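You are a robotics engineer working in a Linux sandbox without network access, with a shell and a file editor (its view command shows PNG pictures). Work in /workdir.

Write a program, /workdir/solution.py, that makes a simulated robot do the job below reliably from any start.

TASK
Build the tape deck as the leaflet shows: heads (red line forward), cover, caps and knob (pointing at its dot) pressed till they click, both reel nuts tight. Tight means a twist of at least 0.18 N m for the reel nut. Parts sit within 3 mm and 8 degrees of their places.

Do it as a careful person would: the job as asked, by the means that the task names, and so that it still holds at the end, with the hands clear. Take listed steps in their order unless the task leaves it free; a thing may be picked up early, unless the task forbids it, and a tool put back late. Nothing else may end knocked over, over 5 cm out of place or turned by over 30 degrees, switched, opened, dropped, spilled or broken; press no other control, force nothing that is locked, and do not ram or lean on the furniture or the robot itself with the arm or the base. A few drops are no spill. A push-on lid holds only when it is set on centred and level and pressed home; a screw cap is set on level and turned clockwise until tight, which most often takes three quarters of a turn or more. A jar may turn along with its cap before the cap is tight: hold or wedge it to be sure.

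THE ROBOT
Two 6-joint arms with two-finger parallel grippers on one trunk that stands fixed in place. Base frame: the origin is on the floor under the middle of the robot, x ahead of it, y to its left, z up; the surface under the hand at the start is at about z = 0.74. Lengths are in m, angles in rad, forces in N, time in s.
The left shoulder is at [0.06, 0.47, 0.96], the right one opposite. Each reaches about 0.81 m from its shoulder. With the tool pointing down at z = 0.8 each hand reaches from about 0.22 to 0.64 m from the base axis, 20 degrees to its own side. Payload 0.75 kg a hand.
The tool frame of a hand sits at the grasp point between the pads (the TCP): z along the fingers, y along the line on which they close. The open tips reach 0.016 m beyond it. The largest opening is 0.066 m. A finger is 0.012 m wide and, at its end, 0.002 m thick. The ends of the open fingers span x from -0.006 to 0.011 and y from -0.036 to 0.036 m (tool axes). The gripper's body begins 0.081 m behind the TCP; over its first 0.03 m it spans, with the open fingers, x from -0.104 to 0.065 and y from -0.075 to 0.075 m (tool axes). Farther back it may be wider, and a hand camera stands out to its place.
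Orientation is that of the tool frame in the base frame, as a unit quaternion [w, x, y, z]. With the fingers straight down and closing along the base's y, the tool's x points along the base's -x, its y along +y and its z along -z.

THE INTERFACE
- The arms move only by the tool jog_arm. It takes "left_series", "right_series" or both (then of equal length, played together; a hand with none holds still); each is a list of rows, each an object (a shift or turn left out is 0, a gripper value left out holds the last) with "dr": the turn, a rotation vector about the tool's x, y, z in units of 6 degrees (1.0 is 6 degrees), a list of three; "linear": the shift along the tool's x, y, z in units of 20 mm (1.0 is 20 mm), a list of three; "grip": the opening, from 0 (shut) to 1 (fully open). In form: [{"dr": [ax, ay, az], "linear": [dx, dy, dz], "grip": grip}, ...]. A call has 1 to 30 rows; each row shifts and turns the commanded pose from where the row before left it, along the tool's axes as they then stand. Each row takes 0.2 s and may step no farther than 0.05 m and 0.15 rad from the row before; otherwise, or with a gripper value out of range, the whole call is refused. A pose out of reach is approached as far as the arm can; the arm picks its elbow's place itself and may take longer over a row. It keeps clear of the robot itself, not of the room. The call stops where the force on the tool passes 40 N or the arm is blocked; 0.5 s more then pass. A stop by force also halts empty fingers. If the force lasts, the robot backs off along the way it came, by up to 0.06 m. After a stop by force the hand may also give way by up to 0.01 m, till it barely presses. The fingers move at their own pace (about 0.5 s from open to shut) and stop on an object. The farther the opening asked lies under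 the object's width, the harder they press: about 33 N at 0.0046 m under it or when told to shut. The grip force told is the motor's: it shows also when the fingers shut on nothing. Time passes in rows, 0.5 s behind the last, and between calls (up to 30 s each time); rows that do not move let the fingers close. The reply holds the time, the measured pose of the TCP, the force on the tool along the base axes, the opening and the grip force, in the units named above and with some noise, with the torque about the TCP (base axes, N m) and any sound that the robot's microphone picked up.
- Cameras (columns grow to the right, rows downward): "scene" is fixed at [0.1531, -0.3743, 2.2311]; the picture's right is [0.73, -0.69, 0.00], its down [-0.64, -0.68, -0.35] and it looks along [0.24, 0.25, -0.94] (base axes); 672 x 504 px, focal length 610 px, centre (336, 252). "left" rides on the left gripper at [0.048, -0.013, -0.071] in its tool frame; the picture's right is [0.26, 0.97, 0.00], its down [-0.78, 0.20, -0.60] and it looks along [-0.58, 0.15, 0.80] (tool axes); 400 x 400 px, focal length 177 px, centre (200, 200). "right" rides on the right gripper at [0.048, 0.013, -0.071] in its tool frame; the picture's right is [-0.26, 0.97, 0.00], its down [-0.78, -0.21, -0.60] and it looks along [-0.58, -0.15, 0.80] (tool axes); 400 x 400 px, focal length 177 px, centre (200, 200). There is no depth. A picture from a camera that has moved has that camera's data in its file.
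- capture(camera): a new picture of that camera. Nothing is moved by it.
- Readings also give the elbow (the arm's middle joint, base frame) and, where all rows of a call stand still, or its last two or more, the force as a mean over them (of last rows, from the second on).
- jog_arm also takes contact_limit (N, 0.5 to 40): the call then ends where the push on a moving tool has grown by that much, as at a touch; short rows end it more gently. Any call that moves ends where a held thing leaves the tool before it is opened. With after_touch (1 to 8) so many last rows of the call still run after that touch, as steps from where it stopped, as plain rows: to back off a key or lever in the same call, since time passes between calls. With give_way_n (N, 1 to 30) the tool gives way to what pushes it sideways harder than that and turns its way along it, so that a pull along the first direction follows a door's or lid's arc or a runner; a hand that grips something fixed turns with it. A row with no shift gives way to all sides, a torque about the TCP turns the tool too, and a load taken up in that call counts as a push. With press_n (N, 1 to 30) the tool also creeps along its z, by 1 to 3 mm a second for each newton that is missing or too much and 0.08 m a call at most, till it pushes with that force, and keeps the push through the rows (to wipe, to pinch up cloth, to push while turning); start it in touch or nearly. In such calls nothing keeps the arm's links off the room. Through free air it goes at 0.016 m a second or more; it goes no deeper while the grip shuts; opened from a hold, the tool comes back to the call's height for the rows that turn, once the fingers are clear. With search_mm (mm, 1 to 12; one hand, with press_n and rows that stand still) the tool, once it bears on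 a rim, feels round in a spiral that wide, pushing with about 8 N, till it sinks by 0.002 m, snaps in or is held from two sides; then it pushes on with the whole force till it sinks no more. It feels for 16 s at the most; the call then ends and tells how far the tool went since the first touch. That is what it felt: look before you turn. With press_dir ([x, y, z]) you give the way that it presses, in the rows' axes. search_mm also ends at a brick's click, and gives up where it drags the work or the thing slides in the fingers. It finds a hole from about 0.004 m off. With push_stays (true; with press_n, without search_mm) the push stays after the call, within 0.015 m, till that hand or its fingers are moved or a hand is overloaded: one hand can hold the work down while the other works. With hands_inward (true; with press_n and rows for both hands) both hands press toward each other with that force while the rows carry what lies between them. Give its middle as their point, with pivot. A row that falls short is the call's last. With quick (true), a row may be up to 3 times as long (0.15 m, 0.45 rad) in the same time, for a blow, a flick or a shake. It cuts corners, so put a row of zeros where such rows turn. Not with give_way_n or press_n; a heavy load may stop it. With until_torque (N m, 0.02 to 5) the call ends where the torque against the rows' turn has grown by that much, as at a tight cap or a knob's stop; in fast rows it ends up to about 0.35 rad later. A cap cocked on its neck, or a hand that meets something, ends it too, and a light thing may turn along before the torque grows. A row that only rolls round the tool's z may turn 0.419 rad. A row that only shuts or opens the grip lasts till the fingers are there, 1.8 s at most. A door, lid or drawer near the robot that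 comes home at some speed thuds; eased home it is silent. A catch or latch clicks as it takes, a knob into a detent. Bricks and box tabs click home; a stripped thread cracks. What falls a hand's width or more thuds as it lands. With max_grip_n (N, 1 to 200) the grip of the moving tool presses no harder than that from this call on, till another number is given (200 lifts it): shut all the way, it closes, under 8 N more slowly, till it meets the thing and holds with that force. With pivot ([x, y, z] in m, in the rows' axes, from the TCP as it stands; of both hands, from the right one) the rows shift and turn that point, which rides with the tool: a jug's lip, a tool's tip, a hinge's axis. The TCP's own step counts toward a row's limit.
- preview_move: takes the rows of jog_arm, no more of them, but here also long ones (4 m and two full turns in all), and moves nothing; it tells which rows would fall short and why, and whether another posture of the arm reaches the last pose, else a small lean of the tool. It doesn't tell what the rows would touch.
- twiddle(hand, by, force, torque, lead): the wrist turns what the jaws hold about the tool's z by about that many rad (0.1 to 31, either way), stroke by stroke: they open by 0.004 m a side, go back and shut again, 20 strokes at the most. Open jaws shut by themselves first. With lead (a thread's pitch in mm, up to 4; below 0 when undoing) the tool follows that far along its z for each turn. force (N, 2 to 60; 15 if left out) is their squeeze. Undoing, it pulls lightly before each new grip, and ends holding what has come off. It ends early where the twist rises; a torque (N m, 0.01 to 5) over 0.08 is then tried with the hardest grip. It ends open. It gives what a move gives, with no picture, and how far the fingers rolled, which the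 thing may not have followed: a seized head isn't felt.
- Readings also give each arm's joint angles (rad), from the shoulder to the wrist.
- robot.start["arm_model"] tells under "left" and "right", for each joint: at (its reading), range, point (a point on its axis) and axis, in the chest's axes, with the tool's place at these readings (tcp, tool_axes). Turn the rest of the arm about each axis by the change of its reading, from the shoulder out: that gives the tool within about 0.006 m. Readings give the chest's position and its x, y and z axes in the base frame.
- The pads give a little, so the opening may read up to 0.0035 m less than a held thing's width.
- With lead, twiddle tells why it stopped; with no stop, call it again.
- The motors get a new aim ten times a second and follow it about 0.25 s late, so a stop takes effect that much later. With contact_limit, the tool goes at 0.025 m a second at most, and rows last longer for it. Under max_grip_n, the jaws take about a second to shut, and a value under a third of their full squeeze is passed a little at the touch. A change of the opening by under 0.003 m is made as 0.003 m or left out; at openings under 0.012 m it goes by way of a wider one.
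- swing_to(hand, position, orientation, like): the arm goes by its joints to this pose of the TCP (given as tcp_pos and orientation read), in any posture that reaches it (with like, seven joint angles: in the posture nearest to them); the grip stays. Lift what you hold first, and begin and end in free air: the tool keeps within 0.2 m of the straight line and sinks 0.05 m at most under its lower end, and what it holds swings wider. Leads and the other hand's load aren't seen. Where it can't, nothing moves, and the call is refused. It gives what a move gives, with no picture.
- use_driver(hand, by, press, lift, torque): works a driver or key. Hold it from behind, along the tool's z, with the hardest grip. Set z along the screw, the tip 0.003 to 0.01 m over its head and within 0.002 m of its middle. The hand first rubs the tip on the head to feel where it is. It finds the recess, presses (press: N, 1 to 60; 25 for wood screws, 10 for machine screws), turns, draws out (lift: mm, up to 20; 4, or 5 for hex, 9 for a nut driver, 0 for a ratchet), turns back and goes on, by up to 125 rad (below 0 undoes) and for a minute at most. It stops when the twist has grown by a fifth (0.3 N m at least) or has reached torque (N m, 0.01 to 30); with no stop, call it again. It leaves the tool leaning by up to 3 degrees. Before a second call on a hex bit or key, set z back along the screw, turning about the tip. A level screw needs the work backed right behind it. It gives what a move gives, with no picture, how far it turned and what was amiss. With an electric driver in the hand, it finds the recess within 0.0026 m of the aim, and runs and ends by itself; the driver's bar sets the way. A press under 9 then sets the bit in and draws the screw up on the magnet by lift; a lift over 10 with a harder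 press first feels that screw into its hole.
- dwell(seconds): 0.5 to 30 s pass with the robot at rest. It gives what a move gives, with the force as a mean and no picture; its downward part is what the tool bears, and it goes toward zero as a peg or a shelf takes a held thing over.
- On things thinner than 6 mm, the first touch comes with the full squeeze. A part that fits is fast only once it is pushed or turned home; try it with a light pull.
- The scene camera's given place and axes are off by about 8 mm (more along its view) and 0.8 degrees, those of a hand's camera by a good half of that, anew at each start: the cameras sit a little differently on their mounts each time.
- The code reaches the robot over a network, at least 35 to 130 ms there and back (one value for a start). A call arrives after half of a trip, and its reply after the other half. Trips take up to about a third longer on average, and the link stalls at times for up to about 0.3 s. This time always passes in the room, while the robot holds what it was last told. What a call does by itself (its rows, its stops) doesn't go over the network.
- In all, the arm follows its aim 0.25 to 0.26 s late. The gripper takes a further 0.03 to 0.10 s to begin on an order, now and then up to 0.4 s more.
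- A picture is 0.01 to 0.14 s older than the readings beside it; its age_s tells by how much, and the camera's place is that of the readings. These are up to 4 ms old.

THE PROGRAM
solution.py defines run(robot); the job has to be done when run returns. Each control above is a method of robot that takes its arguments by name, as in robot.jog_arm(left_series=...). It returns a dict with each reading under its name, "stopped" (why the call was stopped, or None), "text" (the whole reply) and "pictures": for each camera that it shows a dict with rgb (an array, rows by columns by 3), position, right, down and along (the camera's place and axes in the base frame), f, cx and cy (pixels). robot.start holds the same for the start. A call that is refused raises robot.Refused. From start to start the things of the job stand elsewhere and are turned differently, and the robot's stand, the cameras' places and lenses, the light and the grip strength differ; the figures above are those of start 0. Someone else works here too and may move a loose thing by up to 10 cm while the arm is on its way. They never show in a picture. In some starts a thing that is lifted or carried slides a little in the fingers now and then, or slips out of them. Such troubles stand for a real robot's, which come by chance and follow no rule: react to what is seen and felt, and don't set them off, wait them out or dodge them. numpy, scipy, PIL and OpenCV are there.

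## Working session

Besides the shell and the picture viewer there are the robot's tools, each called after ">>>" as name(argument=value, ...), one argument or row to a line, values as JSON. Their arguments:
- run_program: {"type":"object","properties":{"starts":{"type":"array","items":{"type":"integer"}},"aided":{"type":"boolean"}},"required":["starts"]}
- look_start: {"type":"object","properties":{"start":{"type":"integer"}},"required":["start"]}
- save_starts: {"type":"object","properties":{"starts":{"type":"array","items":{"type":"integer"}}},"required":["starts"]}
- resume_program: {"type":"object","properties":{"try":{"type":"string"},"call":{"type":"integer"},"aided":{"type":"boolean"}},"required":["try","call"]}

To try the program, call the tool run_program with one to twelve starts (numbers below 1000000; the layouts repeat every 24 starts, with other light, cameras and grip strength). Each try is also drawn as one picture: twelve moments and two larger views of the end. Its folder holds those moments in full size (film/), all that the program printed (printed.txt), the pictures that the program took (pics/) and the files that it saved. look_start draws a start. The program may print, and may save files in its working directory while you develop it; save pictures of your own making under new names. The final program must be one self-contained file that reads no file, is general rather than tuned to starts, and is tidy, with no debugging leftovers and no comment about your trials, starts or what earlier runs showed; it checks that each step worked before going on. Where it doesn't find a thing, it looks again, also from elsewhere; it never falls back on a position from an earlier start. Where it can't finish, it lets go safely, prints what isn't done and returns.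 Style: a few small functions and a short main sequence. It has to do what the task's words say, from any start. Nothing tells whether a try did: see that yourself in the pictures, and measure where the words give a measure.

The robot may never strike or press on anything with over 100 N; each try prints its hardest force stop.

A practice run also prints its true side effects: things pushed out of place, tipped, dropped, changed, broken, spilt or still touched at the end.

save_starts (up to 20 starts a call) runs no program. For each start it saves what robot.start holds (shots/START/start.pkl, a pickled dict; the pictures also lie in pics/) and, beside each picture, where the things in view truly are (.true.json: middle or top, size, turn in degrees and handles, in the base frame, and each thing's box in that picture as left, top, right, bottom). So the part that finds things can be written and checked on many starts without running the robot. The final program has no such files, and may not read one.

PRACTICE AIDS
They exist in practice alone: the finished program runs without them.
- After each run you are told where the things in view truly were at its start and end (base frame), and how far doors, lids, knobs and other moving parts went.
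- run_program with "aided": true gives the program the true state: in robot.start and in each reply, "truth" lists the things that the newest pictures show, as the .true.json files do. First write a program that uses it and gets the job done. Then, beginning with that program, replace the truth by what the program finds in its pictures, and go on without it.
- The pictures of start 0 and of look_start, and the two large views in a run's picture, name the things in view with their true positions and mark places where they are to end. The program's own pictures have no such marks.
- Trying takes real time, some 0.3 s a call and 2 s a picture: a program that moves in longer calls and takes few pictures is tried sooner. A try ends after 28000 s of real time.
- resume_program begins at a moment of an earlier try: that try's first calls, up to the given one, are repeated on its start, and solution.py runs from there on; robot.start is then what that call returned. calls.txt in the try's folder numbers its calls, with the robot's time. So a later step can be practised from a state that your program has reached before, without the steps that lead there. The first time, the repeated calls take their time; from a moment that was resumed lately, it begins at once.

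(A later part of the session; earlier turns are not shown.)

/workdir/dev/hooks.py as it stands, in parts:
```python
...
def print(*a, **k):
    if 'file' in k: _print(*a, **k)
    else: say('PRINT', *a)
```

```bash
cd /workdir && python3 dev/sum.py 26; python3 - <<'E'
import re
for s in (73,75,79,83,84,86,92,93):
    o=[]
    for l in open(f'runs/026_start{s}/dev.txt'):
        x=re.sub(r'\s+',' ',l[11:]).replace('[ ','[')
        n=[float(v) for v in re.findall(r'-?\d+\.?\d*',x)]
        if x.startswith('===== 1') and 'nut' in x: o.append('\n %d %s:'%(s,x.split()[1]))
        if x.startswith('pecked'): o.append('(%.1f: %.1f,%.1f z%.1f'%((n[0]**2+n[1]**2)**.5,n[3],n[4],n[5]))
        if x.startswith('pulled'): o.append('^%.1f F%.0f)'%(n[2],n[5]))
        if x.startswith('examined reel nut'): o.append('EX %.1f,%.1f,%.1f s%.1f'%(n[0],n[1],n[2],n[-1]))
        if x.startswith('TROUBLE'): o.append(x[:30])
    print(' '.join(o)[:1500],end='')
E
echo; grep -h -A3 TURNED runs/026_*/dev.txt | cut -c1-200 | grep -vE "====|inspect"
```

```text
73  S:0s  | 4:127s m slid | 18:359s m seek m m seek m m 
75  S:0s  | 8:130s drag drag !the right hand has met somethi seek m 
79  S:0s  
83  S:0s  | 4:195s m !the fingers did not close on i m slid m | 18:178s m m m 
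84  S:0s  | 1:284s m !it has slipped out of the fing m slid seek m slid m 
86  S:0s  | 1:192s drag drag m slid m slid | 18:395s m m m m seek m m 
88  S:0s  | 1:409s m m slid m m m | 8:455s drag drag seek seek !there is no way to get at it !there is no way to get at it !there is no way to get at it !there is no way to get at it !there is no way to get at it !there is no way to get at it !there is no way to get at it !there is no way to get at it !there is no way to get at it !there is no way to get at it !there is no way to get at it !there is no way to get at it !there is no way to get at it !there is no way to get at it !there is no way to get at it FAILED 
92  S:0s  | 3:454s seek seek m m m m m FAILED | 18:851s m seek seek seek seek seek m slid !the right hand has met somethi m m slid m seek m FAILED | 19:164s m m m 
93  S:0s  | 18:140s m slid !the right hand has met somethi m 

 73 18: (3.5: 6.2,0.9 z3.9 ^3.6 F1) EX 2.0,3.4,6.7 s-0.2 (3.5: -2.2,1.9 z2.6 ^2.6 F1) EX -1.5,2.6,7.8 s-0.3 (3.5: 5.5,3.9 z2.0 ^0.2 F-3) EX -0.1,-0.2,-1.2 s1.2 
 73 19: (0.0: 1.0,-0.4 z0.4 ^2.9 F-1) EX 0.1,0.3,-0.9 s1.2TROUBLE the right hand has met 
 75 18: (3.5: 1.8,5.7 z1.5 ^-0.0 F-1) EX -0.7,1.3,-0.5 s1.1
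 79 18: (3.5: 2.9,1.9 z1.8 ^3.0 F-2) EX -0.0,0.3,-1.1 s1.2 
 79 19: (0.0: 1.0,0.5 z0.7 ^1.4 F-2) EX 0.9,1.4,-0.3 s1.1TROUBLE the fingers did not cl 
 83 18: (3.5: 3.4,-1.9 z3.1 ^3.1 F-0) EX 1.4,1.7,8.0 s-0.3 (3.5: 4.4,0.8 z1.8 ^1.8 F1) EX 0.7,0.7,2.2 s1.3 
 83 19: (0.0: -0.0,0.4 z0.5 ^1.5 F-1) EX 0.6,-0.0,-0.3 s1.3TROUBLE it has slipped out of  
 84 18: (3.5: -0.7,0.4 z-0.4 ^1.2 F-3) EX -0.1,-0.7,-0.8 s1.1 
 84 19: (0.0: 0.9,0.3 z0.2 ^0.3 F-4) EX 0.0,0.8,0.2 s1.1
 86 18: (3.5: 4.9,4.1 z1.3 ^1.3 F-0) EX 0.5,-0.4,5.6 s-0.3 (3.5: -1.4,1.7 z-0.2 ^0.3 F-1) EX 1.1,-0.7,3.1 s-0.4 (3.5: 3.6,1.1 z0.4 ^0.4 F0) EX -0.5,-0.5,4.4 s-0.3 (3.5: -0.2,-1.7 z0.4 ^0.7 F-5) EX -0.5,-0.6,-2.4 s1.2 
 86 19: (0.0: 3.9,1.6 z1.7 ^1.8 F0) EX 1.8,-2.1,1.2 s1.0
 92 18: (3.5: 2.5,4.1 z3.2 ^3.2 F1) EX -2.5,3.6,0.3 s1.0 (3.5: -8.4,-0.0 z18.1 ^17.9 F16) TROUBLE the right hand has met (3.5: 5.1,-1.1 z2.1 ^2.5 F-1) EX -2.4,0.2,-13.6 s0.0 (3.5: 3.3,-1.2 z2.8 ^2.9 F1) EX -1.5,4.6,9.5 s0.2 
 92 19: (0.0: 0.2,-0.3 z1.0 ^1.3 F-3) EX 0.8,0.6,-1.0 s1.3
 93 18: TROUBLE the right hand has met (3.5: 3.7,1.0 z1.4 ^1.5 F2) EX 0.6,-0.3,-0.8 s1.2 
 93 19: (0.0: 1.3,-0.4 z0.7 ^2.0 F-2) EX 0.2,0.1,-1.2 s1.2
  58   124 TURNED [-0.35 -0.57 14.98] None [0.02, 0.02, -0.04]
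  65   133 orient knob 0 0.23 0.23
  65   133 examined knob [ 0.96  0.35  0.91  0.    0.   13.38] score 1.48
--
  44    83 TURNED [-0.06 -0.23  1.33] stopped in row 4 (left hand): the torque grew by the amount asked; the commanded pose is now the measured one [-0.03, -0.01, 0.01]
  51    92 orient knob 359 0.25 0.25
  51    92 examined knob [-0.72 -0.19 -0.17  0.    0.    0.18] score 1.44
```

```bash
cd /workdir && ls && wc -l src/*.py dev/*.py && cat build.sh && cat src/c_arm.py
```

```text
__pycache__
build.sh
dev
pics
runs
shots
solution.py
src
src_v6
src_v7
src_v8
start0
   122 src/a_base.py
    88 src/b_room.py
   210 src/c_arm.py
   156 src/d_calib.py
   137 src/e_kinds.py
   167 src/f_vision.py
   241 src/g_scene.py
   299 src/h_plan.py
    30 src/i_steps.py
   521 src/j_job.py
    31 dev/ba0.py
    16 dev/ba1.py
    12 dev/ba2.py
    26 dev/ba3.py
    35 dev/ba4.py
    39 dev/ba5.py
     1 dev/cfg.py
    18 dev/cramp.py
    30 dev/cramp2.py
    22 dev/decks.py
    58 dev/dry.py
     6 dev/edit.py
    34 dev/exp1.py
    39 dev/exp2.py
    22 dev/exp3.py
     9 dev/exp4.py
    77 dev/exp5.py
    12 dev/exp6.py
    14 dev/exp7.py
    38 dev/exp8.py
    24 dev/exp9.py
    16 dev/geo.py
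    14 dev/gripview.py
    54 dev/hooks.py
    74 dev/k2.py
    42 dev/kinfit.py
   113 dev/kit.py
    89 dev/o.py
    17 dev/off.py
    21 dev/sum.py
    14 dev/t_fail.py
    12 dev/t_loc.py
    18 dev/t_plan.py
    14 dev/t_survey.py
    12 dev/top.py
    13 dev/v.py
    80 dev/vis0.py
  3137 total
#!/bin/sh
# build.sh [dev files...] : solution.py from src/, with optional dev files appended
cd /workdir; cat src/*.py "$@" > solution.py; python3 -m py_compile solution.py && wc -l solution.py

# ---------------------------------------------------------------- an arm with its camera

PLAY = np.array([4, 9, 4, 2.5, 2.5, 2]) * MM        # how far each joint trails its aim by friction, rad
SLACK = np.array([15, 32, 15, 12, 12, 10]) * MM     # a step back that surely reverses each joint
SAG = np.array([0, 8.5, 0, 0, 0, 0]) * MM
STIFFNESS = np.array([150, 270, 350, 80, 100, 50])  # N m per rad
TRAVEL_COST = np.array([1, 1, 1, .5, .5, .35])


def rows_between(A, B):
    """Rows of jog_arm that lead from pose A to pose B."""
    x = untwist(inv(A) @ B)
    n = int(max(norm(x[:3]) / .047, norm(x[3:]) / .145)) + 1
    return [{'linear': (twist(-x * i / n)[:3, :3] @ x[:3] / n / .02).tolist(), 'dr': (x[3:] / n / (6 * DEG)).tolist()}
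            for i in range(n)]


class Arm:
    """Moves one arm. Its calibration holds base pose (6), joint offsets (6) and camera mounting (6)."""

    def __init__(self, robot, name):
        self.robot, self.name, self.side = robot, name, 1 if name == 'right' else -1
        self.signs = np.array([self.side, 1, 1, self.side, 1, self.side])
        self.shoulder = np.array([.06, -.47 * self.side, .96])
        self.lag, self.opening, self.load, self.clicked = np.zeros(6), OPEN, None, False
        self.read(robot.start)
        picture = robot.start['pictures'][name]
        axes = Rotation.from_matrix(np.array([picture[k] for k in ('right', 'down', 'along')]).T).as_matrix()
        self.nominal_mount = inv(forward(self.q)) @ frame(axes, picture['position'] - self.shoulder)
        self.guess_deck(np.array([.49, -.11, .812]))

    def guess_deck(self, middle):
        """Starts the calibration afresh, with the deck about there in the robot's frame."""
        self.cal = np.r_[self.shoulder - middle, np.zeros(15)]
        self.doubt = np.diag(np.r_[.05, .05, .01, .003, .003, .05, 1e-4, [.05] * 5, [.005] * 3, [.008] * 3] ** 2)

    def read(self, reply):
        """Takes in a reply; the finely read places of tool and elbow sharpen the coarse joint angles."""
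        self.reply, get = reply, lambda key: np.array(reply[f'{self.name}_{key}'])
        tool = frame(Rotation.from_quat(np.roll(get('orientation'), -1)).as_matrix(), get('tcp_pos') - self.shoulder)
        coarse = np.delete(get('joint angles'), 2) * self.signs

        def misfit(q):
            elbow, M = links(q)
            return np.r_[untwist(inv(tool) @ M) * [8, 8, 8, .7, .7, .7], q - coarse,
                         8 * (elbow[:3, 3] + self.shoulder - get('elbow'))]
        error, J = slopes(misfit, coarse)
        self.q = coarse - np.linalg.lstsq(J, error, rcond=None)[0]
        self.width = float(get('gripper_width'))
        return reply

    def tool(self, q=None, cal=None):
        """True tool pose at the joint readings q."""
        q, cal = self.q if q is None else q, self.cal if cal is None else cal
        return twist(cal[:6]) @ forward(q + cal[6:12])

    def mount(self, cal=None):
        return self.nominal_mount @ twist((self.cal if cal is None else cal)[12:])

    def outlines(self):
        """Point sets that stand for this arm and its load in a Room."""
        elbow, wrist = place(twist(self.cal[:6]) @ links(self.q)[0], [0, 0, 0]), place(self.tool(), -HAND * EZ)
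        forearm = np.concatenate([joint + circle(.06) + .05 * EZ for joint in (elbow, wrist)])
        return [forearm, place(self.tool(), HULL), place(self.tool(), self.load)]

    def solve(self, tools):
        """Joint readings, shape (..., 2, 6), that put the tool there; NaN beyond reach or limits."""
        q = inverse(inv(twist(self.cal[:6])) @ tools) - self.cal[6:12]
        q[~((q > LOW) & (q < HIGH)).all(-1)] = np.nan
        near = np.isfinite(q[..., 0]) & (tools[..., None, 0, 3] < self.cal[0] + .36)
        q[near] = np.where(clear_of_self(forward(q[near]))[:, None], q[near], np.nan)
        return q

    def nearest(self, tool, q=None):
        """The joint readings for a tool pose that lie next to q."""
        q = self.q if q is None else q
        options = inverse(inv(twist(self.cal[:6])) @ tool) - self.cal[6:12]
        options = q + (options - q + np.pi) % (2 * np.pi) - np.pi
        best = options[np.argmin(np.nan_to_num(abs(options - q).sum(1), nan=99))]
        if not ((best > LOW - .07) & (best < HIGH + .05)).all():
            raise Trouble('a pose is out of reach')
        return best

    def jog(self, rows, **options):
        """Plays rows; it is trouble if the held part is lost, or if the hand meets something while it is not meant to press."""
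        for i in range(0, len(rows), 30):
            reply = self.read(self.robot.jog_arm(**{self.name + '_series': rows[i:i + 30]}, **options))
            stopped = reply['stopped'] or ''
            self.clicked |= 'snap' in reply['text']
            if 'now the measured' in reply['text'] or 'press_n' in options:
                self.lag = SAG
            if self.load is not None and (self.width < .4 * self.opening or 'left the tool' in stopped):
                self.load = None
                raise Trouble('it has slipped out of the fingers')
            if ('passed its limit' in stopped or 'blocked' in stopped) and not {'press_n', 'contact_limit'} & set(options):
                raise Trouble(f'the {self.name} hand has met something')
            if stopped:
                break
        return self.reply

    def follow(self, path, **options):
        """Leads the joints through a path, aiming ahead of it by their friction."""
        rows, last, aim = [], self.q, forward(self.q + self.lag - SAG)
        for q in path:
            self.lag = np.clip(self.lag + 12 * np.sign(q - last) * np.maximum(abs(q - last) - 1e-3, 0), -PLAY, PLAY)
            last, before, aim = q, aim, forward(q + self.lag - SAG)
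            rows += rows_between(before, aim)
        return self.jog(rows + [{}], **options)

    def line(self, goal, step=.02, **options):
        """Moves the tool straight to a pose."""
        start, path = self.tool(), [self.q]
        x = untwist(inv(start) @ goal)
        n = int(max(norm(x[:3]) / step, norm(x[3:]) / .12)) + 1
        for i in range(1, n + 1):
            path.append(self.nearest(start @ twist(x * i / n), path[-1]))
        return self.follow(path[1:], **options)

    def rise(self, height, **options):
        return self.line(shift(z=height) @ self.tool(), **options)

    def settle(self, goal, tolerance=.9 * MM, tries=5, point=(0, 0, TIP)):
        """Brings a point of the tool to where the goal pose has it, every joint's play taken up for going down."""
        target = self.nearest(goal)
        sinking = self.nearest(shift(z=-2 * MM) @ goal) - target
        way = np.where(sinking > 0, 1, -1)
        for attempt in range(tries):
            miss = place(goal, point) - place(self.tool(), point)
            if attempt and norm(miss * [1, 1, .5]) < tolerance:
                return True
            share = 1 if attempt == 0 or norm(miss) > 3 * MM else .6
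            before = self.q + self.lag - SAG
            self.lag = way * PLAY
            aim = self.q + share * (target - self.q) + self.lag - SAG
            poses = forward(np.array([before] + [aim - way * SLACK * k for k in (1, 1, .3, 0)]))
            self.jog([row for A, B in zip(poses, poses[1:]) for row in rows_between(A, B)] + [{}])
        return False

    def press(self, force, rows=2, **options):
        """Pushes with a force while aiming straight down."""
        self.jog([{}] * rows, press_n=force, press_dir=(-self.tool()[2, :3]).tolist(), **options)

    def bear_down(self, force):
        """Pushes hard on what the hand touches; the aim leans so that the soft joints add no push to the side."""
        J = slopes(lambda q: self.tool(q)[:3, 3], self.q)[1]
        way = unit(-J / STIFFNESS @ J[2])
        self.jog([{}] * 14, press_n=min(-force * way[2], 30), press_dir=(way @ self.tool()[:3, :3]).tolist())

    def route(self, goal, room):
        """A joint path to the goal, arched as much as it takes to clear the room."""
        t = np.linspace(0, 1, 60)[:, None]
        plain = [-size * np.eye(6)[joint] for size in (0, .06, .12, .2, .3, .45, .6) for joint in (1, 2)]
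        wild = np.linspace(.1, 1, 400)[:, None] * RANDOM.normal([0, -.5, -.3, 0, 0, 0], [.3, .4, .6, .5, .7, .5], (400, 6))
        for arch in [*plain, *wild]:
            path = self.q + t * (goal - self.q) + arch * np.minimum(1, 5 * np.minimum(t, 1 - t))
            path[:, 2] = np.maximum(path[:, 2], min(self.q[2], goal[2], .5))
            free = room.clearance(self.tool(path), self.opening, self.load)
            wanted = np.minimum(.03, np.minimum(free[0] + t[:, 0] * .15, free[-1] + (1 - t[:, 0]) * .15) - .004)
            within = (path > np.minimum(LOW, self.q) - .08) & (path < np.maximum(HIGH, self.q) + .06)
            if (free > wanted).all() and within.all() and clear_of_self(forward(path[10:-10])).all():
                break
        else:
            raise Trouble('no free way')
        tools = forward(path)
        size = np.max([norm(np.diff(tools[:, :3, 3], axis=0), axis=1) / .04, abs(np.diff(path, axis=0)).max(1) / .2,
                       norm(np.diff(tools[:, :3, :3], axis=0), axis=(1, 2)) / .19], 0)
        gone = np.r_[0, np.cumsum(size + 1e-9)]
        marks = np.linspace(0, gone[-1], int(gone[-1]) + 2)[1:]
        return np.stack([np.interp(marks, gone, joint) for joint in path.T], 1)

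    def travel(self, goal, room):
        for attempt in range(4):
            self.follow(self.route(goal, room))
            if abs(self.q - goal).max() < .08:
                return
        raise Trouble(f'the {self.name} arm does not get where it should')

    def park(self, room):
        goal = np.r_[-.25 * self.side, -.75, 1.9, self.q[3:]]
        if abs(self.q - goal).max() > .1:
            self.travel(goal, room)

    def grip(self, width, **options):
        self.opening, self.load = min(width, OPEN), None
        if abs(self.width - self.opening) > MM:
            self.jog([{'grip': self.opening / OPEN}], **options)

    def aim_camera(self, target, distance, room, direction=-EZ, heading=None):
        """Joint readings that show the target above the fingertips, seen as nearly along direction as may be."""
        azimuth, slant, roll, extra = grid(np.arange(16) * np.pi / 8, np.arange(0, 61, 10) * DEG, np.arange(18) * np.pi / 9, [0, .04, .1])
        rays = turn(EZ, azimuth) @ turn(EY, np.pi - slant) @ turn(EZ, roll)
        tools = frame(p=target) @ rays @ shift(z=-distance - extra) @ turn(EX, -.25) @ inv(self.mount())
        q = self.solve(tools)
        beam = np.stack(grid([-.012, 0, .012], [-.012, 0, .012], np.arange(-.15, -.03, .008)), -1)
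        hidden = (room.above(place(frame(p=target) @ rays[::54], beam), 0) < 0).reshape(-1, 9, len(beam) // 9).any(2).mean(1)
        cost = 6 * angle_between(rays[:, :3, 2], direction) + 30 * extra + 8 * np.repeat(hidden, 54)
        cost = cost[:, None] + .5 * abs(q - self.q) @ TRAVEL_COST + .7 * strain(q)
        if heading is not None:
            cost += 3 * angle_between(-rays[:, :3, 1], np.array([np.cos(heading), np.sin(heading), 0]))[:, None]
        order = np.argsort(cost.ravel())[:np.isfinite(cost).sum()]
        for batch in np.array_split(order, 12):
            free = batch[room.clearance(tools[batch // 2], self.opening) > .025]
            if len(free):
                return q.reshape(-1, 6)[free[0]]
        raise Trouble('no view of that place')

    def snap(self):
        return Picture(self, self.robot.capture(camera=self.name)['pictures'][self.name])
```

```bash
cd /workdir && cat src/j_job.py
```

```text
# ---------------------------------------------------------------- keeping track of the parts

SURVEY = [(.15, .1, .33), (-.19, .06, .28), (-.14, .28, .27), (-.12, .48, .27), (.02, .38, .27), (.16, .46, .27), (.14, .26, .27)]


def slanted(azimuth, slope=.8):
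    return np.array([slope * np.cos(azimuth), slope * np.sin(azimuth), -1])


class Bench:
    """The two arms and all that is known about the things before them."""

    def __init__(self, robot):
        self.arms, self.parts = (Arm(robot, 'left'), Arm(robot, 'right')), []

    def room(self, without=None, more=()):
        return room_of([p for p in self.parts if p is not without], more)

    def other(self, arm):
        return self.arms[arm is self.arms[0]]

    def use(self, arm, room):
        """Opens this arm's hand and gets the other arm out of its way."""
        self.other(arm).park(room)
        arm.grip(OPEN)

    def nearest_arm(self, spot):
        return min(self.arms, key=lambda arm: norm(arm.cal[:3] - spot))

    def look(self, views, room, arm=None):
        """Pictures for those of the views (target, distance, direction) that an arm can get."""
        pictures = []
        for target, distance, direction in views:
            looker = arm or self.nearest_arm(target)
            self.use(looker, room)
            try:
                looker.travel(looker.aim_camera(target, distance, room, direction), room)
                pictures.append(looker.snap())
            except Trouble as trouble:
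                print(f'One view is left out: {trouble}.')
        if not pictures:
            raise Trouble('no view of that place')
        return pictures

    def survey(self):
        """Calibrates both arms at the deck and finds the things around it."""
        (left, right), room = self.arms, Room(DECK + UNSEEN)
        of_deck, of_table = [], []
        for arm in (right, left):
            self.use(arm, room)
            of_deck += learn_arm(arm, room)
            if arm is right:
                left.guess_deck(right.shoulder - right.cal[:3])
            of_table += self.look([(np.array([x, -y * arm.side, TABLE]), far, -EZ) for x, y, far in SURVEY], room, arm)
        self.parts.append(find_leaflet(of_deck + of_table))
        take_stock(of_table, self.parts)
        for kind in missing(self.parts, LARGE):
            self.seek(kind)

    def follow_deck(self):
        """Moves the frame along with the deck; returns whether that had been shifted."""
        picture, = self.look([(np.zeros(3), .36, -EZ)], self.room())
        arm, before = picture.arm, picture.arm.cal
        for jump in (np.zeros(3), spot_deck(picture)):
            arm.cal = before - np.r_[jump, np.zeros(15)]
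            doubt = np.diag(np.r_[.03, .03, 1e-6, 1e-6, 1e-6, .1, [1e-6] * 12] ** 2)
            fit = calibrate(arm, [picture], (arm.cal, doubt), (20, 16, 12, 8, 5, 3, 3))
            change, arm.cal = twist(arm.cal[:6]) @ inv(twist(before[:6])), before
            say('deck', '%.2f' % fit, untwist(change) * 1e3)
            if fit > .6:
                break
        if fit < .6 or abs(place(change, PLATE_CORNERS) - PLATE_CORNERS).max() < 1.8 * MM:
            return False
        for arm in self.arms:
            arm.cal = np.r_[untwist(change @ twist(arm.cal[:6])), arm.cal[6:]]
        for part in (p for p in self.parts if not over_deck(p.middle)):
            part.pose = change @ part.pose
        return True

    def close_views(self, spot, size, sides):
        """Views of a spot from so many sides, as seen from the nearest arm; None is from above."""
        arm = self.nearest_arm(spot)
        outward = np.arctan2(*(spot - arm.cal[:3])[1::-1])
        return [(spot, .14 + .3 * size, -EZ if side is None else slanted(outward + side * arm.side)) for side in sides]

    def inspect(self, suspect):
        """Looks at a part from close by, puts the records right, and returns what truly lies there, if anything."""
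        sides = (.9, -.9, 2.6, None) if suspect.kind.endswith(('head', 'cover')) else (.9, -.9, None)
        pictures = self.look(self.close_views(suspect.middle, suspect.shape.scale, sides), self.room())
        self.parts = [p for p in self.parts if p is not suspect]
        part = identify(suspect.kind, pictures, suspect.middle, self.parts)
        say('inspected', suspect.kind, suspect.middle * 1e3, '->', part.kind, part.middle * 1e3, 'up', part.pose[2, :3], 'score %.2f' % part.score)
        note(inspected=part.kind, pose=part.pose, score=part.score, views=[p.n for p in pictures])
        if part.score < SURE or any(p.fitted and p.kind == part.kind and p.overlaps(part) for p in self.parts):
            return None
        part.checked = True
        self.keep(part)
        return part

    def keep(self, part):
        for new in [part, part.stand()] if part.on_stand() else [part]:
            self.parts = [p for p in self.parts if p.fitted or not p.overlaps(new)] + [new]

    def search_views(self, near):
        """Ever wider sets of views for seeking a part."""
        if near is not None:
            yield [(near, .24, direction) for direction in (slanted(1.2, .5), slanted(-1.2, .5), -EZ)]
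        yield [(np.r_[reel.middle[:2], TABLE] - .045 * slanted(a, 1) * [1, 1, 0], .2, slanted(a, 1.2))
               for reel in self.parts if reel.on_stand() for a in (-1.8, -.6, .6, 1.8)] or [(np.zeros(3), .25, -EZ)]
        for azimuth in (.8, -.8, 2.4):
            yield [(np.array([x, side * y, TABLE]), .85 * far, slanted(side * azimuth, .5))
                   for side in (1, -1) for x, y, far in SURVEY + [(0, .05, .3), (.05, .6, .3)]]

    def seek(self, kind, near=None):
        """Looks again from other places and sides till no part of that kind is missing."""
        mirages = []
        for effort, views in enumerate(self.search_views(near)):
            if not missing(self.parts, [kind]):
                return
            known = [p for p in self.parts if effort < 3 or p.checked or p.kind not in SMALL]
            suspects = Overview(self.look(views, self.room()), known, True).sightings(kind, all_ways(kind))
            say('seek', kind, len(views), *['%s %.2f' % (np.int32(s.middle * 1e3), s.score) for s in suspects[:6]])
            for suspect in [s for s in suspects if not any(s.overlaps(m) for m in mirages)][:4]:
                if missing(self.parts, [kind]) and not self.inspect(suspect):
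                    mirages.append(suspect)

    def find(self, kind, near):
        """A loose part of that kind, the one nearest to a point, as it lies now; None if none is to be found."""
        for _ in range(4):
            loose = [p for p in self.parts if p.kind == kind and not p.fitted]
            suspect = min(loose, key=lambda p: norm(p.middle - near), default=None)
            part = suspect and self.inspect(suspect)
            if part and part.kind == kind:
                return part
            self.seek(kind, suspect and suspect.middle)
        return None

    def examine(self, part, step):
        """Whether the part is at a step's place; if so, its record tells how it sits there."""
        shape, spot = part.shape, step.goal[:3, 3]
        if norm(part.middle[:2] - spot[:2]) > .02:
            return False
        starts = shift(z=np.linspace(-8 * MM * (step.kind == 'reel nut'), step.slide, 12)) @ step.goal
        if step.kind in REELS:
            starts = np.concatenate(starts[:, None] @ YAWS[:12])
        yaw = .15 if len(alike(step.kind, step.goal)) < len(YAWS) else 0
        for _ in range(2):
            pictures = self.look(self.close_views(spot, shape.scale, (.9, -.9)), self.room())
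            pose, score = search(shape, pictures, starts, [MM, MM, 2 * MM, 0, 0, yaw])
            pose, aside = orient(step.kind, pose, pictures), norm(pose[:2, 3] - spot[:2])
            say('examined', step.kind, untwist(inv(step.goal) @ pose) * np.repeat([1e3, 1 / DEG], 3), 'score %.2f' % score)
            note(examined=step.kind, pose=pose, score=score, views=[p.n for p in pictures])
            if (score > LIKELY and aside < 2 * MM) or not self.follow_deck():
                break
        there = score > LIKELY / 2 and aside < 4 * MM
        if there:
            part.pose = pose
        return there

    def clicked(self):
        return any(arm.clicked for arm in self.arms)


# ---------------------------------------------------------------- handling one part

def approach(move, hull):
    """Brings the open fingers from hovering to either side of the part."""
    arm = move.arm
    arm.grip(move.opening)
    tip = place(move.tool(), [TIP_MIDDLE, 0, TIP])
    clear = move.tool(move.way * (((place(move.pose, hull) - tip) @ move.way).max() + 3 * MM))
    arm.line(clear)
    arm.settle(clear)
    for _ in range(3):
        arm.line(move.tool(), step=.005)
        if (arm.tool() - move.tool())[:3, 3] @ move.way < 1.5 * MM:
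            break
    say('at grasp, miss in tool', untwist(inv(move.tool()) @ arm.tool()) * 1e3)


def withdraw(move):
    move.arm.grip(move.opening)
    move.arm.line(frame(p=HOVER * move.way) @ move.arm.tool())


def gauge(part, move, trust=False):
    """Corrects the grasp by a picture of the part in the fingers; returns whether the part sat otherwise."""
    picture, expected = move.arm.snap().from_hand(), inv(move.grasp)
    spread = [3 * MM, .3 * MM, 3 * MM, 0, .15, 0]
    seen, score = search(part.shape, [picture], expected[None], spread, 1000,
                         cost=lambda poses: surprise(poses, expected, np.array(spread[:3]) / 2, .08))
    seen = seen if part.kind == 'cover' else orient(part.kind, seen, [picture])
    slid = norm(seen[:3, 3] - expected[:3, 3]) > 3.5 * MM or angle_between(seen[:3, :3].T, expected[:3, :3].T).max() > 7 * DEG
    say('gauge %.2f' % score, 'was %.2f' % agreement(part.shape, expected[None], picture, 2)[0], 'shift', (seen - expected)[:3, 3] * 1e3, 'turn', untwist(seen @ inv(expected))[3:] / DEG, 'SLID' * int(slid), 'w %.1f' % (move.arm.width * 1e3))
    note(gauge=part.kind, inside=expected, seen=seen, score=score)
    if slid or trust:
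        move.grasp = inv(seen)
    elif part.kind == 'knob':
        move.grasp = inv(frame(seen[:3, :3], expected[:3, 3]))
    move.arm.load = place(inv(move.grasp), part.shape.hull)
    return slid


def pick(bench, part, move):
    """Grasps and lifts the part; the move's grasp then tells how it is held."""
    arm, room = move.arm, bench.room()
    bench.use(arm, room)
    arm.travel(arm.nearest(move.tool(HOVER * move.way), move.q), room)
    spin = 0 if len(alike(part.kind, part.pose)) == len(YAWS) and abs(part.pose[2, 2]) > .99 else .03
    pose, score = search(part.shape, [arm.snap()], move.pose[None], [2 * MM, 2 * MM, 0, 0, 0, spin])
    say('hover', part.kind, 'score %.2f' % score, 'moved', (pose - move.pose)[:3, 3] * 1e3)
    if score < LIKELY:
        raise Trouble('it is no longer where it was')
    part.pose = move.pose = pose
    approach(move, part.shape.hull)
    if part.kind == 'full reel' and not move.at_rim:
        arm.press(4, 4)
    arm.grip(0)
    say('gripped', '%.1f of %.1f' % (arm.width * 1e3, move.width * 1e3), 'miss in tool', untwist(inv(move.tool()) @ arm.tool()) * 1e3)
    inside, width = inv(move.grasp), move.width
    inside[[0, 2], 3] = place(inv(arm.tool()), part.middle)[[0, 2]]
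    if move.at_rim:
        holds = rim_holds()
        inside, width = inv(holds.frames[np.argmax(holds.frames[:, 2, 1] * move.grasp[2, 1])]), holds.widths[0]
    if not width - 5.5 * MM < arm.width < move.width + 4 * MM:
        withdraw(move)
        raise Trouble('the fingers did not close on it properly')
    move.grasp, move.width = inv(inside), width
    arm.opening, arm.load = width, place(inside, part.shape.hull)


def height_over(move):
    """How far the held part is above the move's place."""
    return (move.arm.tool() @ inv(move.grasp) - move.pose)[2, 3]


def line_up(part, move, height, aside=np.zeros(3)):
    """Holds the part steady at that height over the move's place."""
    goal = move.tool(height * EZ + aside)
    move.arm.line(goal)
    ok = move.arm.settle(goal, point=place(inv(move.tool()), move.pose[:3, 3] - EZ * part.shape.size[2] / 2))
    say('lined up', ok, (move.arm.tool() @ inv(move.grasp) - move.pose)[:3, 3] * 1e3)


def set_down(part, move):
    line_up(part, move, 4 * MM)
    move.arm.line(move.tool(-1.5 * MM * EZ), step=.005)
    say('set down', (move.arm.tool() @ inv(move.grasp) - move.pose)[:3, 3] * 1e3)
    part.pose = move.pose
    withdraw(move)


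def leave(part, move, step):
    """Takes the weight of the hand off a part that is in its place, and lets go."""
    move.arm.rise(MM)
    part.pose = step.goal
    withdraw(move)


def insert(part, move, step):
    """Feels the part into its place, pushes it home and lets go."""
    arm, release = move.arm, move.pose[2, 3] - step.goal[2, 3]
    move.pose[2, 3] = step.goal[2, 3]
    for reach in (4, 7, 10):
        line_up(part, move, step.slide + 5 * MM)
        arm.press(10 if step.clicks else 4, search_mm=reach)
        say('searched', arm.clicked, (arm.tool() @ inv(move.grasp) - move.pose)[:3, 3] * 1e3, arm.reply['stopped'] and 'sank')
        if not arm.clicked and height_over(move) < step.slide - 3 * MM:
            if step.clicks:
                arm.bear_down(28)
            elif height_over(move) > release + 2 * MM:
                arm.press(4, 12)
            say('pressed', arm.clicked, (arm.tool() @ inv(move.grasp) - move.pose)[:3, 3] * 1e3, arm.reply[arm.name + '_force'])
        if arm.clicked or height_over(move) < max(step.slide - 4 * MM, 4.5 * MM):
            return leave(part, move, step)
        arm.rise(.02)
        gauge(part, move, trust=True)
    raise Trouble('it does not go in')


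PECKS = np.r_[[[0, 0, 0]], circle(1.5, 5), circle(3, 8)] * MM


def thread_on(nut, move, step):
    """Sets the nut on the spindle's end, each time a little elsewhere, till a light pull shows that the thread holds it."""
    arm, move.pose[2, 3] = move.arm, step.goal[2, 3]
    for aside in PECKS:
        line_up(nut, move, 7 * MM, aside)
        arm.press(5, 6)
        say('pecked', aside * 1e3, (arm.tool() @ inv(move.grasp) - move.pose)[:3, 3] * 1e3, arm.reply[arm.name + '_force'])
        arm.line(move.tool(aside + 10 * MM * EZ), step=4 * MM)
        say('pulled', (arm.tool() @ inv(move.grasp) - move.pose)[:3, 3] * 1e3, arm.reply[arm.name + '_force'])
        if height_over(move) < 4.5 * MM:
            arm.rise(-4 * MM)
            return leave(nut, move, step)
        gauge(nut, move, trust=True)
    raise Trouble('it does not take the thread')


def watch(bench, reel, move):
    """Where the other arm sees the lower mouth of the held reel's bore."""
    holder, watcher = move.arm, bench.other(move.arm)
    expected, room = holder.tool() @ inv(move.grasp), bench.room(reel, holder.outlines())
    outward, pictures = np.arctan2(*(expected[:3, 3] - watcher.cal[:3])[1::-1]), []
    watcher.grip(OPEN)
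    for side in (1, -1):
        watcher.travel(watcher.aim_camera(expected[:3, 3], .2, room, slanted(outward + side, .5)), room)
        pictures.append(watcher.snap())
    pose, score = search(reel.shape, pictures, expected @ YAWS[:12], [4 * MM, 4 * MM, 4 * MM, .1, .1, .1], 3000, 14)
    say('watched %.2f' % score, 'off expected', (pose - expected)[:3, 3] * 1e3, 'off goal', (pose - move.pose)[:3, 3] * 1e3, 'up', pose[:3, 2])
    note(watched=reel.kind, pose=pose, score=score, views=[p.n for p in pictures])
    if score < LIKELY:
        raise Trouble('it is not to be seen in the fingers')
    return place(pose, -6 * MM * EZ)


def slip_on(bench, reel, move, step):
    """Lowers the reel on to its spindle while the other arm watches, for it gives way too easily to be felt in."""
    arm, release = move.arm, move.pose[2, 3] - step.goal[2, 3]
    move.pose[2, 3], move.opening = step.goal[2, 3], move.width + 2 * SPACE[1]
    for attempt in range(6):
        line_up(reel, move, step.slide + 9 * MM)
        inside = inv(move.grasp)
        inside[:3, 3] = place(inv(arm.tool()), watch(bench, reel, move)) + 6 * MM * inside[:3, 2]
        move.grasp = inv(inside)
        line_up(reel, move, step.slide + 3 * MM)
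        arm.line(move.tool((step.slide - 3 * MM) * EZ), step=2 * MM)
        swirl = np.r_[circle(1 + .5 * attempt, 8), circle(2 + .5 * attempt, 8), [[0, 0, 0], [0, 0, -4]]] * MM
        arm.follow([arm.nearest(move.tool(offset + (step.slide - 3 * MM) * EZ)) for offset in swirl])
        mouth = watch(bench, reel, move) + 6 * MM * EZ - step.goal[:3, 3]
        if norm(mouth[:2]) < 2.5 * MM and mouth[2] < step.slide - 2.5 * MM:
            bench.other(arm).park(bench.room(reel, arm.outlines()))
            arm.line(move.tool(release * EZ), step=3 * MM)
            reel.pose = step.goal
            return withdraw(move)
    raise Trouble('it does not go on')


def deliver(bench, part, plan, move, step, finish=True):
    """Carries the held part to its goal or to a stop on the way."""
    arm = move.arm
    for _ in range(3):
        move, final = plan.next_move(move, finish)
        say('next', final, move.pose[:3, 3] * 1e3, 'up', move.pose[2, :3], 'tool z', move.tool()[:3, 2], 'cost %.1f' % move.cost)
        arm.travel(arm.nearest(move.tool(HOVER * EZ), move.q), plan.room)
        if move.at_rim or not gauge(part, move):
            break
    if move.at_rim:
        slip_on(bench, part, move, step)
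    elif not final:
        set_down(part, move)
    elif part.kind == 'reel nut':
        thread_on(part, move, step)
    else:
        insert(part, move, step)


def let_go(arm, room):
    """Lowers what the hand still holds till it is borne and leaves it there; backs a low hand out of harm's way."""
    with suppress(Trouble):
        if arm.load is not None:
            arm.rise(-max(room.clearance(arm.tool(), arm.opening, arm.load), 0), contact_limit=10)
    with suppress(Trouble):
        arm.grip(max(arm.opening, arm.width + 2 * SPACE[1]))
    for retreat in (arm.tool() @ shift(z=-HOVER), shift(z=HOVER) @ arm.tool()):
        with suppress(Trouble):
            if room.clearance(arm.tool(), arm.opening) < .015:
                arm.line(retreat)


def touch(bench, move):
    """Sets the shut fingertips down as the move has them."""
    arm, room, clear = move.arm, bench.room(), move.tool(3 * MM * move.way)
    bench.use(arm, room)
    arm.travel(arm.nearest(move.tool(HOVER * move.way), move.q), room)
    arm.grip(0)
    arm.line(clear)
    arm.settle(clear, 1.5 * MM)
    arm.press(3, 5)


def drag(bench, part, plan):
    """Draws a part that cannot be grasped into the open, bit by bit, while the shut fingertips stay on its top."""
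    move, offset = best_drag(plan)
    say('drag', move.arm.name, 'tool z', move.tool()[:3, 2], 'x', move.tool()[:3, 0], 'at', (move.pose[:3, 3] - part.middle) * 1e3, 'by', offset * 1e3, 'cost %.1f' % move.cost)
    touch(bench, move)
    arm, start, way, gone = move.arm, move.arm.tool(), unit(offset), np.zeros(3)
    for _ in range(12):
        ahead = frame(p=way * min(gone @ way + .035, norm(offset) + .012)) @ start
        arm.line(ahead, step=.005, press_n=3, press_dir=(-start[2, :3]).tolist())
        gone = place(arm.tool(), TIP * EZ) - place(start, TIP * EZ)
        say('dragged', gone * 1e3, arm.reply[arm.name + '_force'], arm.reply[arm.name + '_ft_torque'])
        if gone @ way > norm(offset) - 5 * MM or gone[2] < -5 * MM:
            break
    arm.line(frame(p=HOVER * move.way) @ arm.tool())
    part.pose = shift(*gone[:2]) @ part.pose
    bench.follow_deck()


def carry(bench, part, step, whim):
    """Takes the part one grasp further towards its goal."""
    plan = Plan(bench.arms, part, step, bench.room(part), whim)
    move = plan.first_move()
    arm = move.arm
    arm.clicked = bench.other(arm).clicked = False
    if np.isinf(move.cost):
        return drag(bench, part, plan)
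    say('move', arm.name, 'tool z', move.tool()[:3, 2], 'x', move.tool()[:3, 0], 'way', move.way, 'cost %.1f' % move.cost)
    pick(bench, part, move)
    try:
        arm.line(frame(p=HOVER * (EZ if move.at_rim else move.way)) @ arm.tool())
        if not move.at_rim:
            gauge(part, move)
        deliver(bench, part, plan, move, step)
    except Trouble:
        if arm.load is not None and not move.at_rim:
            with suppress(Trouble):
                arm.rise(.02)
                deliver(bench, part, plan, move, step, finish=False)
        spot = place(arm.tool() @ inv(move.grasp), [0, 0, 0])
        part.pose = shift(*spot[:2], floors(part.kind, spot, [])[-1]) @ rests(part.kind)[0]
        raise


def push_home(bench, part, whim):
    """Presses on the part's top with the shut fingers."""
    moves = touch_moves(bench.arms, part, bench.room(part), 0)
    move = min(moves, key=lambda move: move.cost + whim * RANDOM.random())
    touch(bench, move)
    move.arm.bear_down(30)
    say('pushed home', move.arm.clicked, (move.arm.tool() - move.tool())[:3, 3] * 1e3, move.arm.reply[move.arm.name + '_force'])
    move.arm.rise(HOVER)


def tighten(bench, nut):
    """Turns the nut clockwise, stroke by stroke; returns whether it has resisted twice running."""
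    room = bench.room(nut)
    move, sweep = screw_stroke(bench.arms, shift(*nut.middle[:2], NUT_TIGHT + 6 * MM), room)
    arm, resisted = move.arm, 0
    move.opening += 6 * MM
    say('stroke', arm.name, 'sweep %.0f' % (sweep / DEG), 'tool z', move.tool()[:3, 2], 'cost %.1f' % move.cost)
    bench.use(arm, room)
    arm.travel(arm.nearest(move.tool(HOVER * EZ), move.q), bench.room())
    approach(move, nut.shape.hull)
    path = [move.q]
    for angle in np.arange(4 * DEG, sweep, 4 * DEG):
        path.append(arm.nearest(move.pose @ turn(EZ, -angle) @ move.grasp, path[-1]))
    for _ in range(int(45 / sweep)):
        arm.grip(0)
        if arm.width < nut.shape.size[0] - 6 * MM:
            break
        start = arm.tool()
        stopped = arm.follow(path[1:], until_torque=.3)['stopped']
        say('turned', untwist(arm.tool() @ inv(start))[3:] / DEG, 'tip', place(arm.tool(), [TIP_MIDDLE, 0, TIP]) * 1e3, 'w %.1f' % (arm.width * 1e3), arm.reply[arm.name + '_force'], arm.reply[arm.name + '_ft_torque'], stopped)
        arm.grip(move.opening)
        resisted = resisted + 1 if stopped else 0
        if resisted == 2:
            break
        arm.follow(path[np.argmin(abs(np.array(path) - arm.q).sum(1)):0:-2] + path[:1])
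        if norm(arm.tool()[:3, 3] - move.tool()[:3, 3]) > 2.5 * MM:
            arm.line(move.tool())
    withdraw(move)
    return resisted == 2


# ---------------------------------------------------------------- the job

def recover(bench, step, trouble):
    print(f'Trouble with the {step.kind}: {trouble}.')
    say('TROUBLE', trouble)
    for arm in bench.arms:
        let_go(arm, bench.room())
    with suppress(Trouble):
        bench.follow_deck()


def do_step(bench, step):
    """Brings a part to the step's place, in as many grasps as it takes, and makes it sit right down, click or hold tight."""
    part, setbacks, pushes, tight = None, 0, 0, step.kind != 'reel nut'
    for _ in range(20):
        try:
            if not (part and bench.examine(part, step)):
                part, pushes = bench.find(step.kind, part.middle if part else step.goal[:3, 3]), 0
                if not part:
                    raise Failure(f'no {step.kind} is to be found')
                carry(bench, part, step, setbacks)
            elif (bench.clicked() if step.clicks else tight) and part.middle[2] < step.home + (2 + .5 * pushes) * MM:
                part.fitted = part.checked = True
                return
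            elif pushes < 4 and step.askew(part.pose) < 6 * DEG:
                pushes += 1
                if step.kind == 'reel nut':
                    tight = tighten(bench, part)
                else:
                    push_home(bench, part, pushes - 1)
            elif step.kind == 'reel nut' or bench.clicked():
                break
            else:
                pushes = 0
                carry(bench, part, step, setbacks + 1)
        except Trouble as trouble:
            recover(bench, step, trouble)
            setbacks += 1
    raise Failure(f'the {step.kind} does not go home')


def run(robot):
    bench, steps = Bench(robot), list(STEPS)
    try:
        bench.survey()
        while steps:
            do_step(bench, steps[0])
            print(f'The {steps.pop(0).kind} is fitted.')
    except (Failure, Trouble, robot.Refused) as trouble:
        print(f'Stopped: {trouble}. Not fitted: {", ".join(step.kind for step in steps)}.')
    for arm in bench.arms:
        with suppress(Trouble, robot.Refused):
            let_go(arm, bench.room())
            arm.park(bench.room())
```

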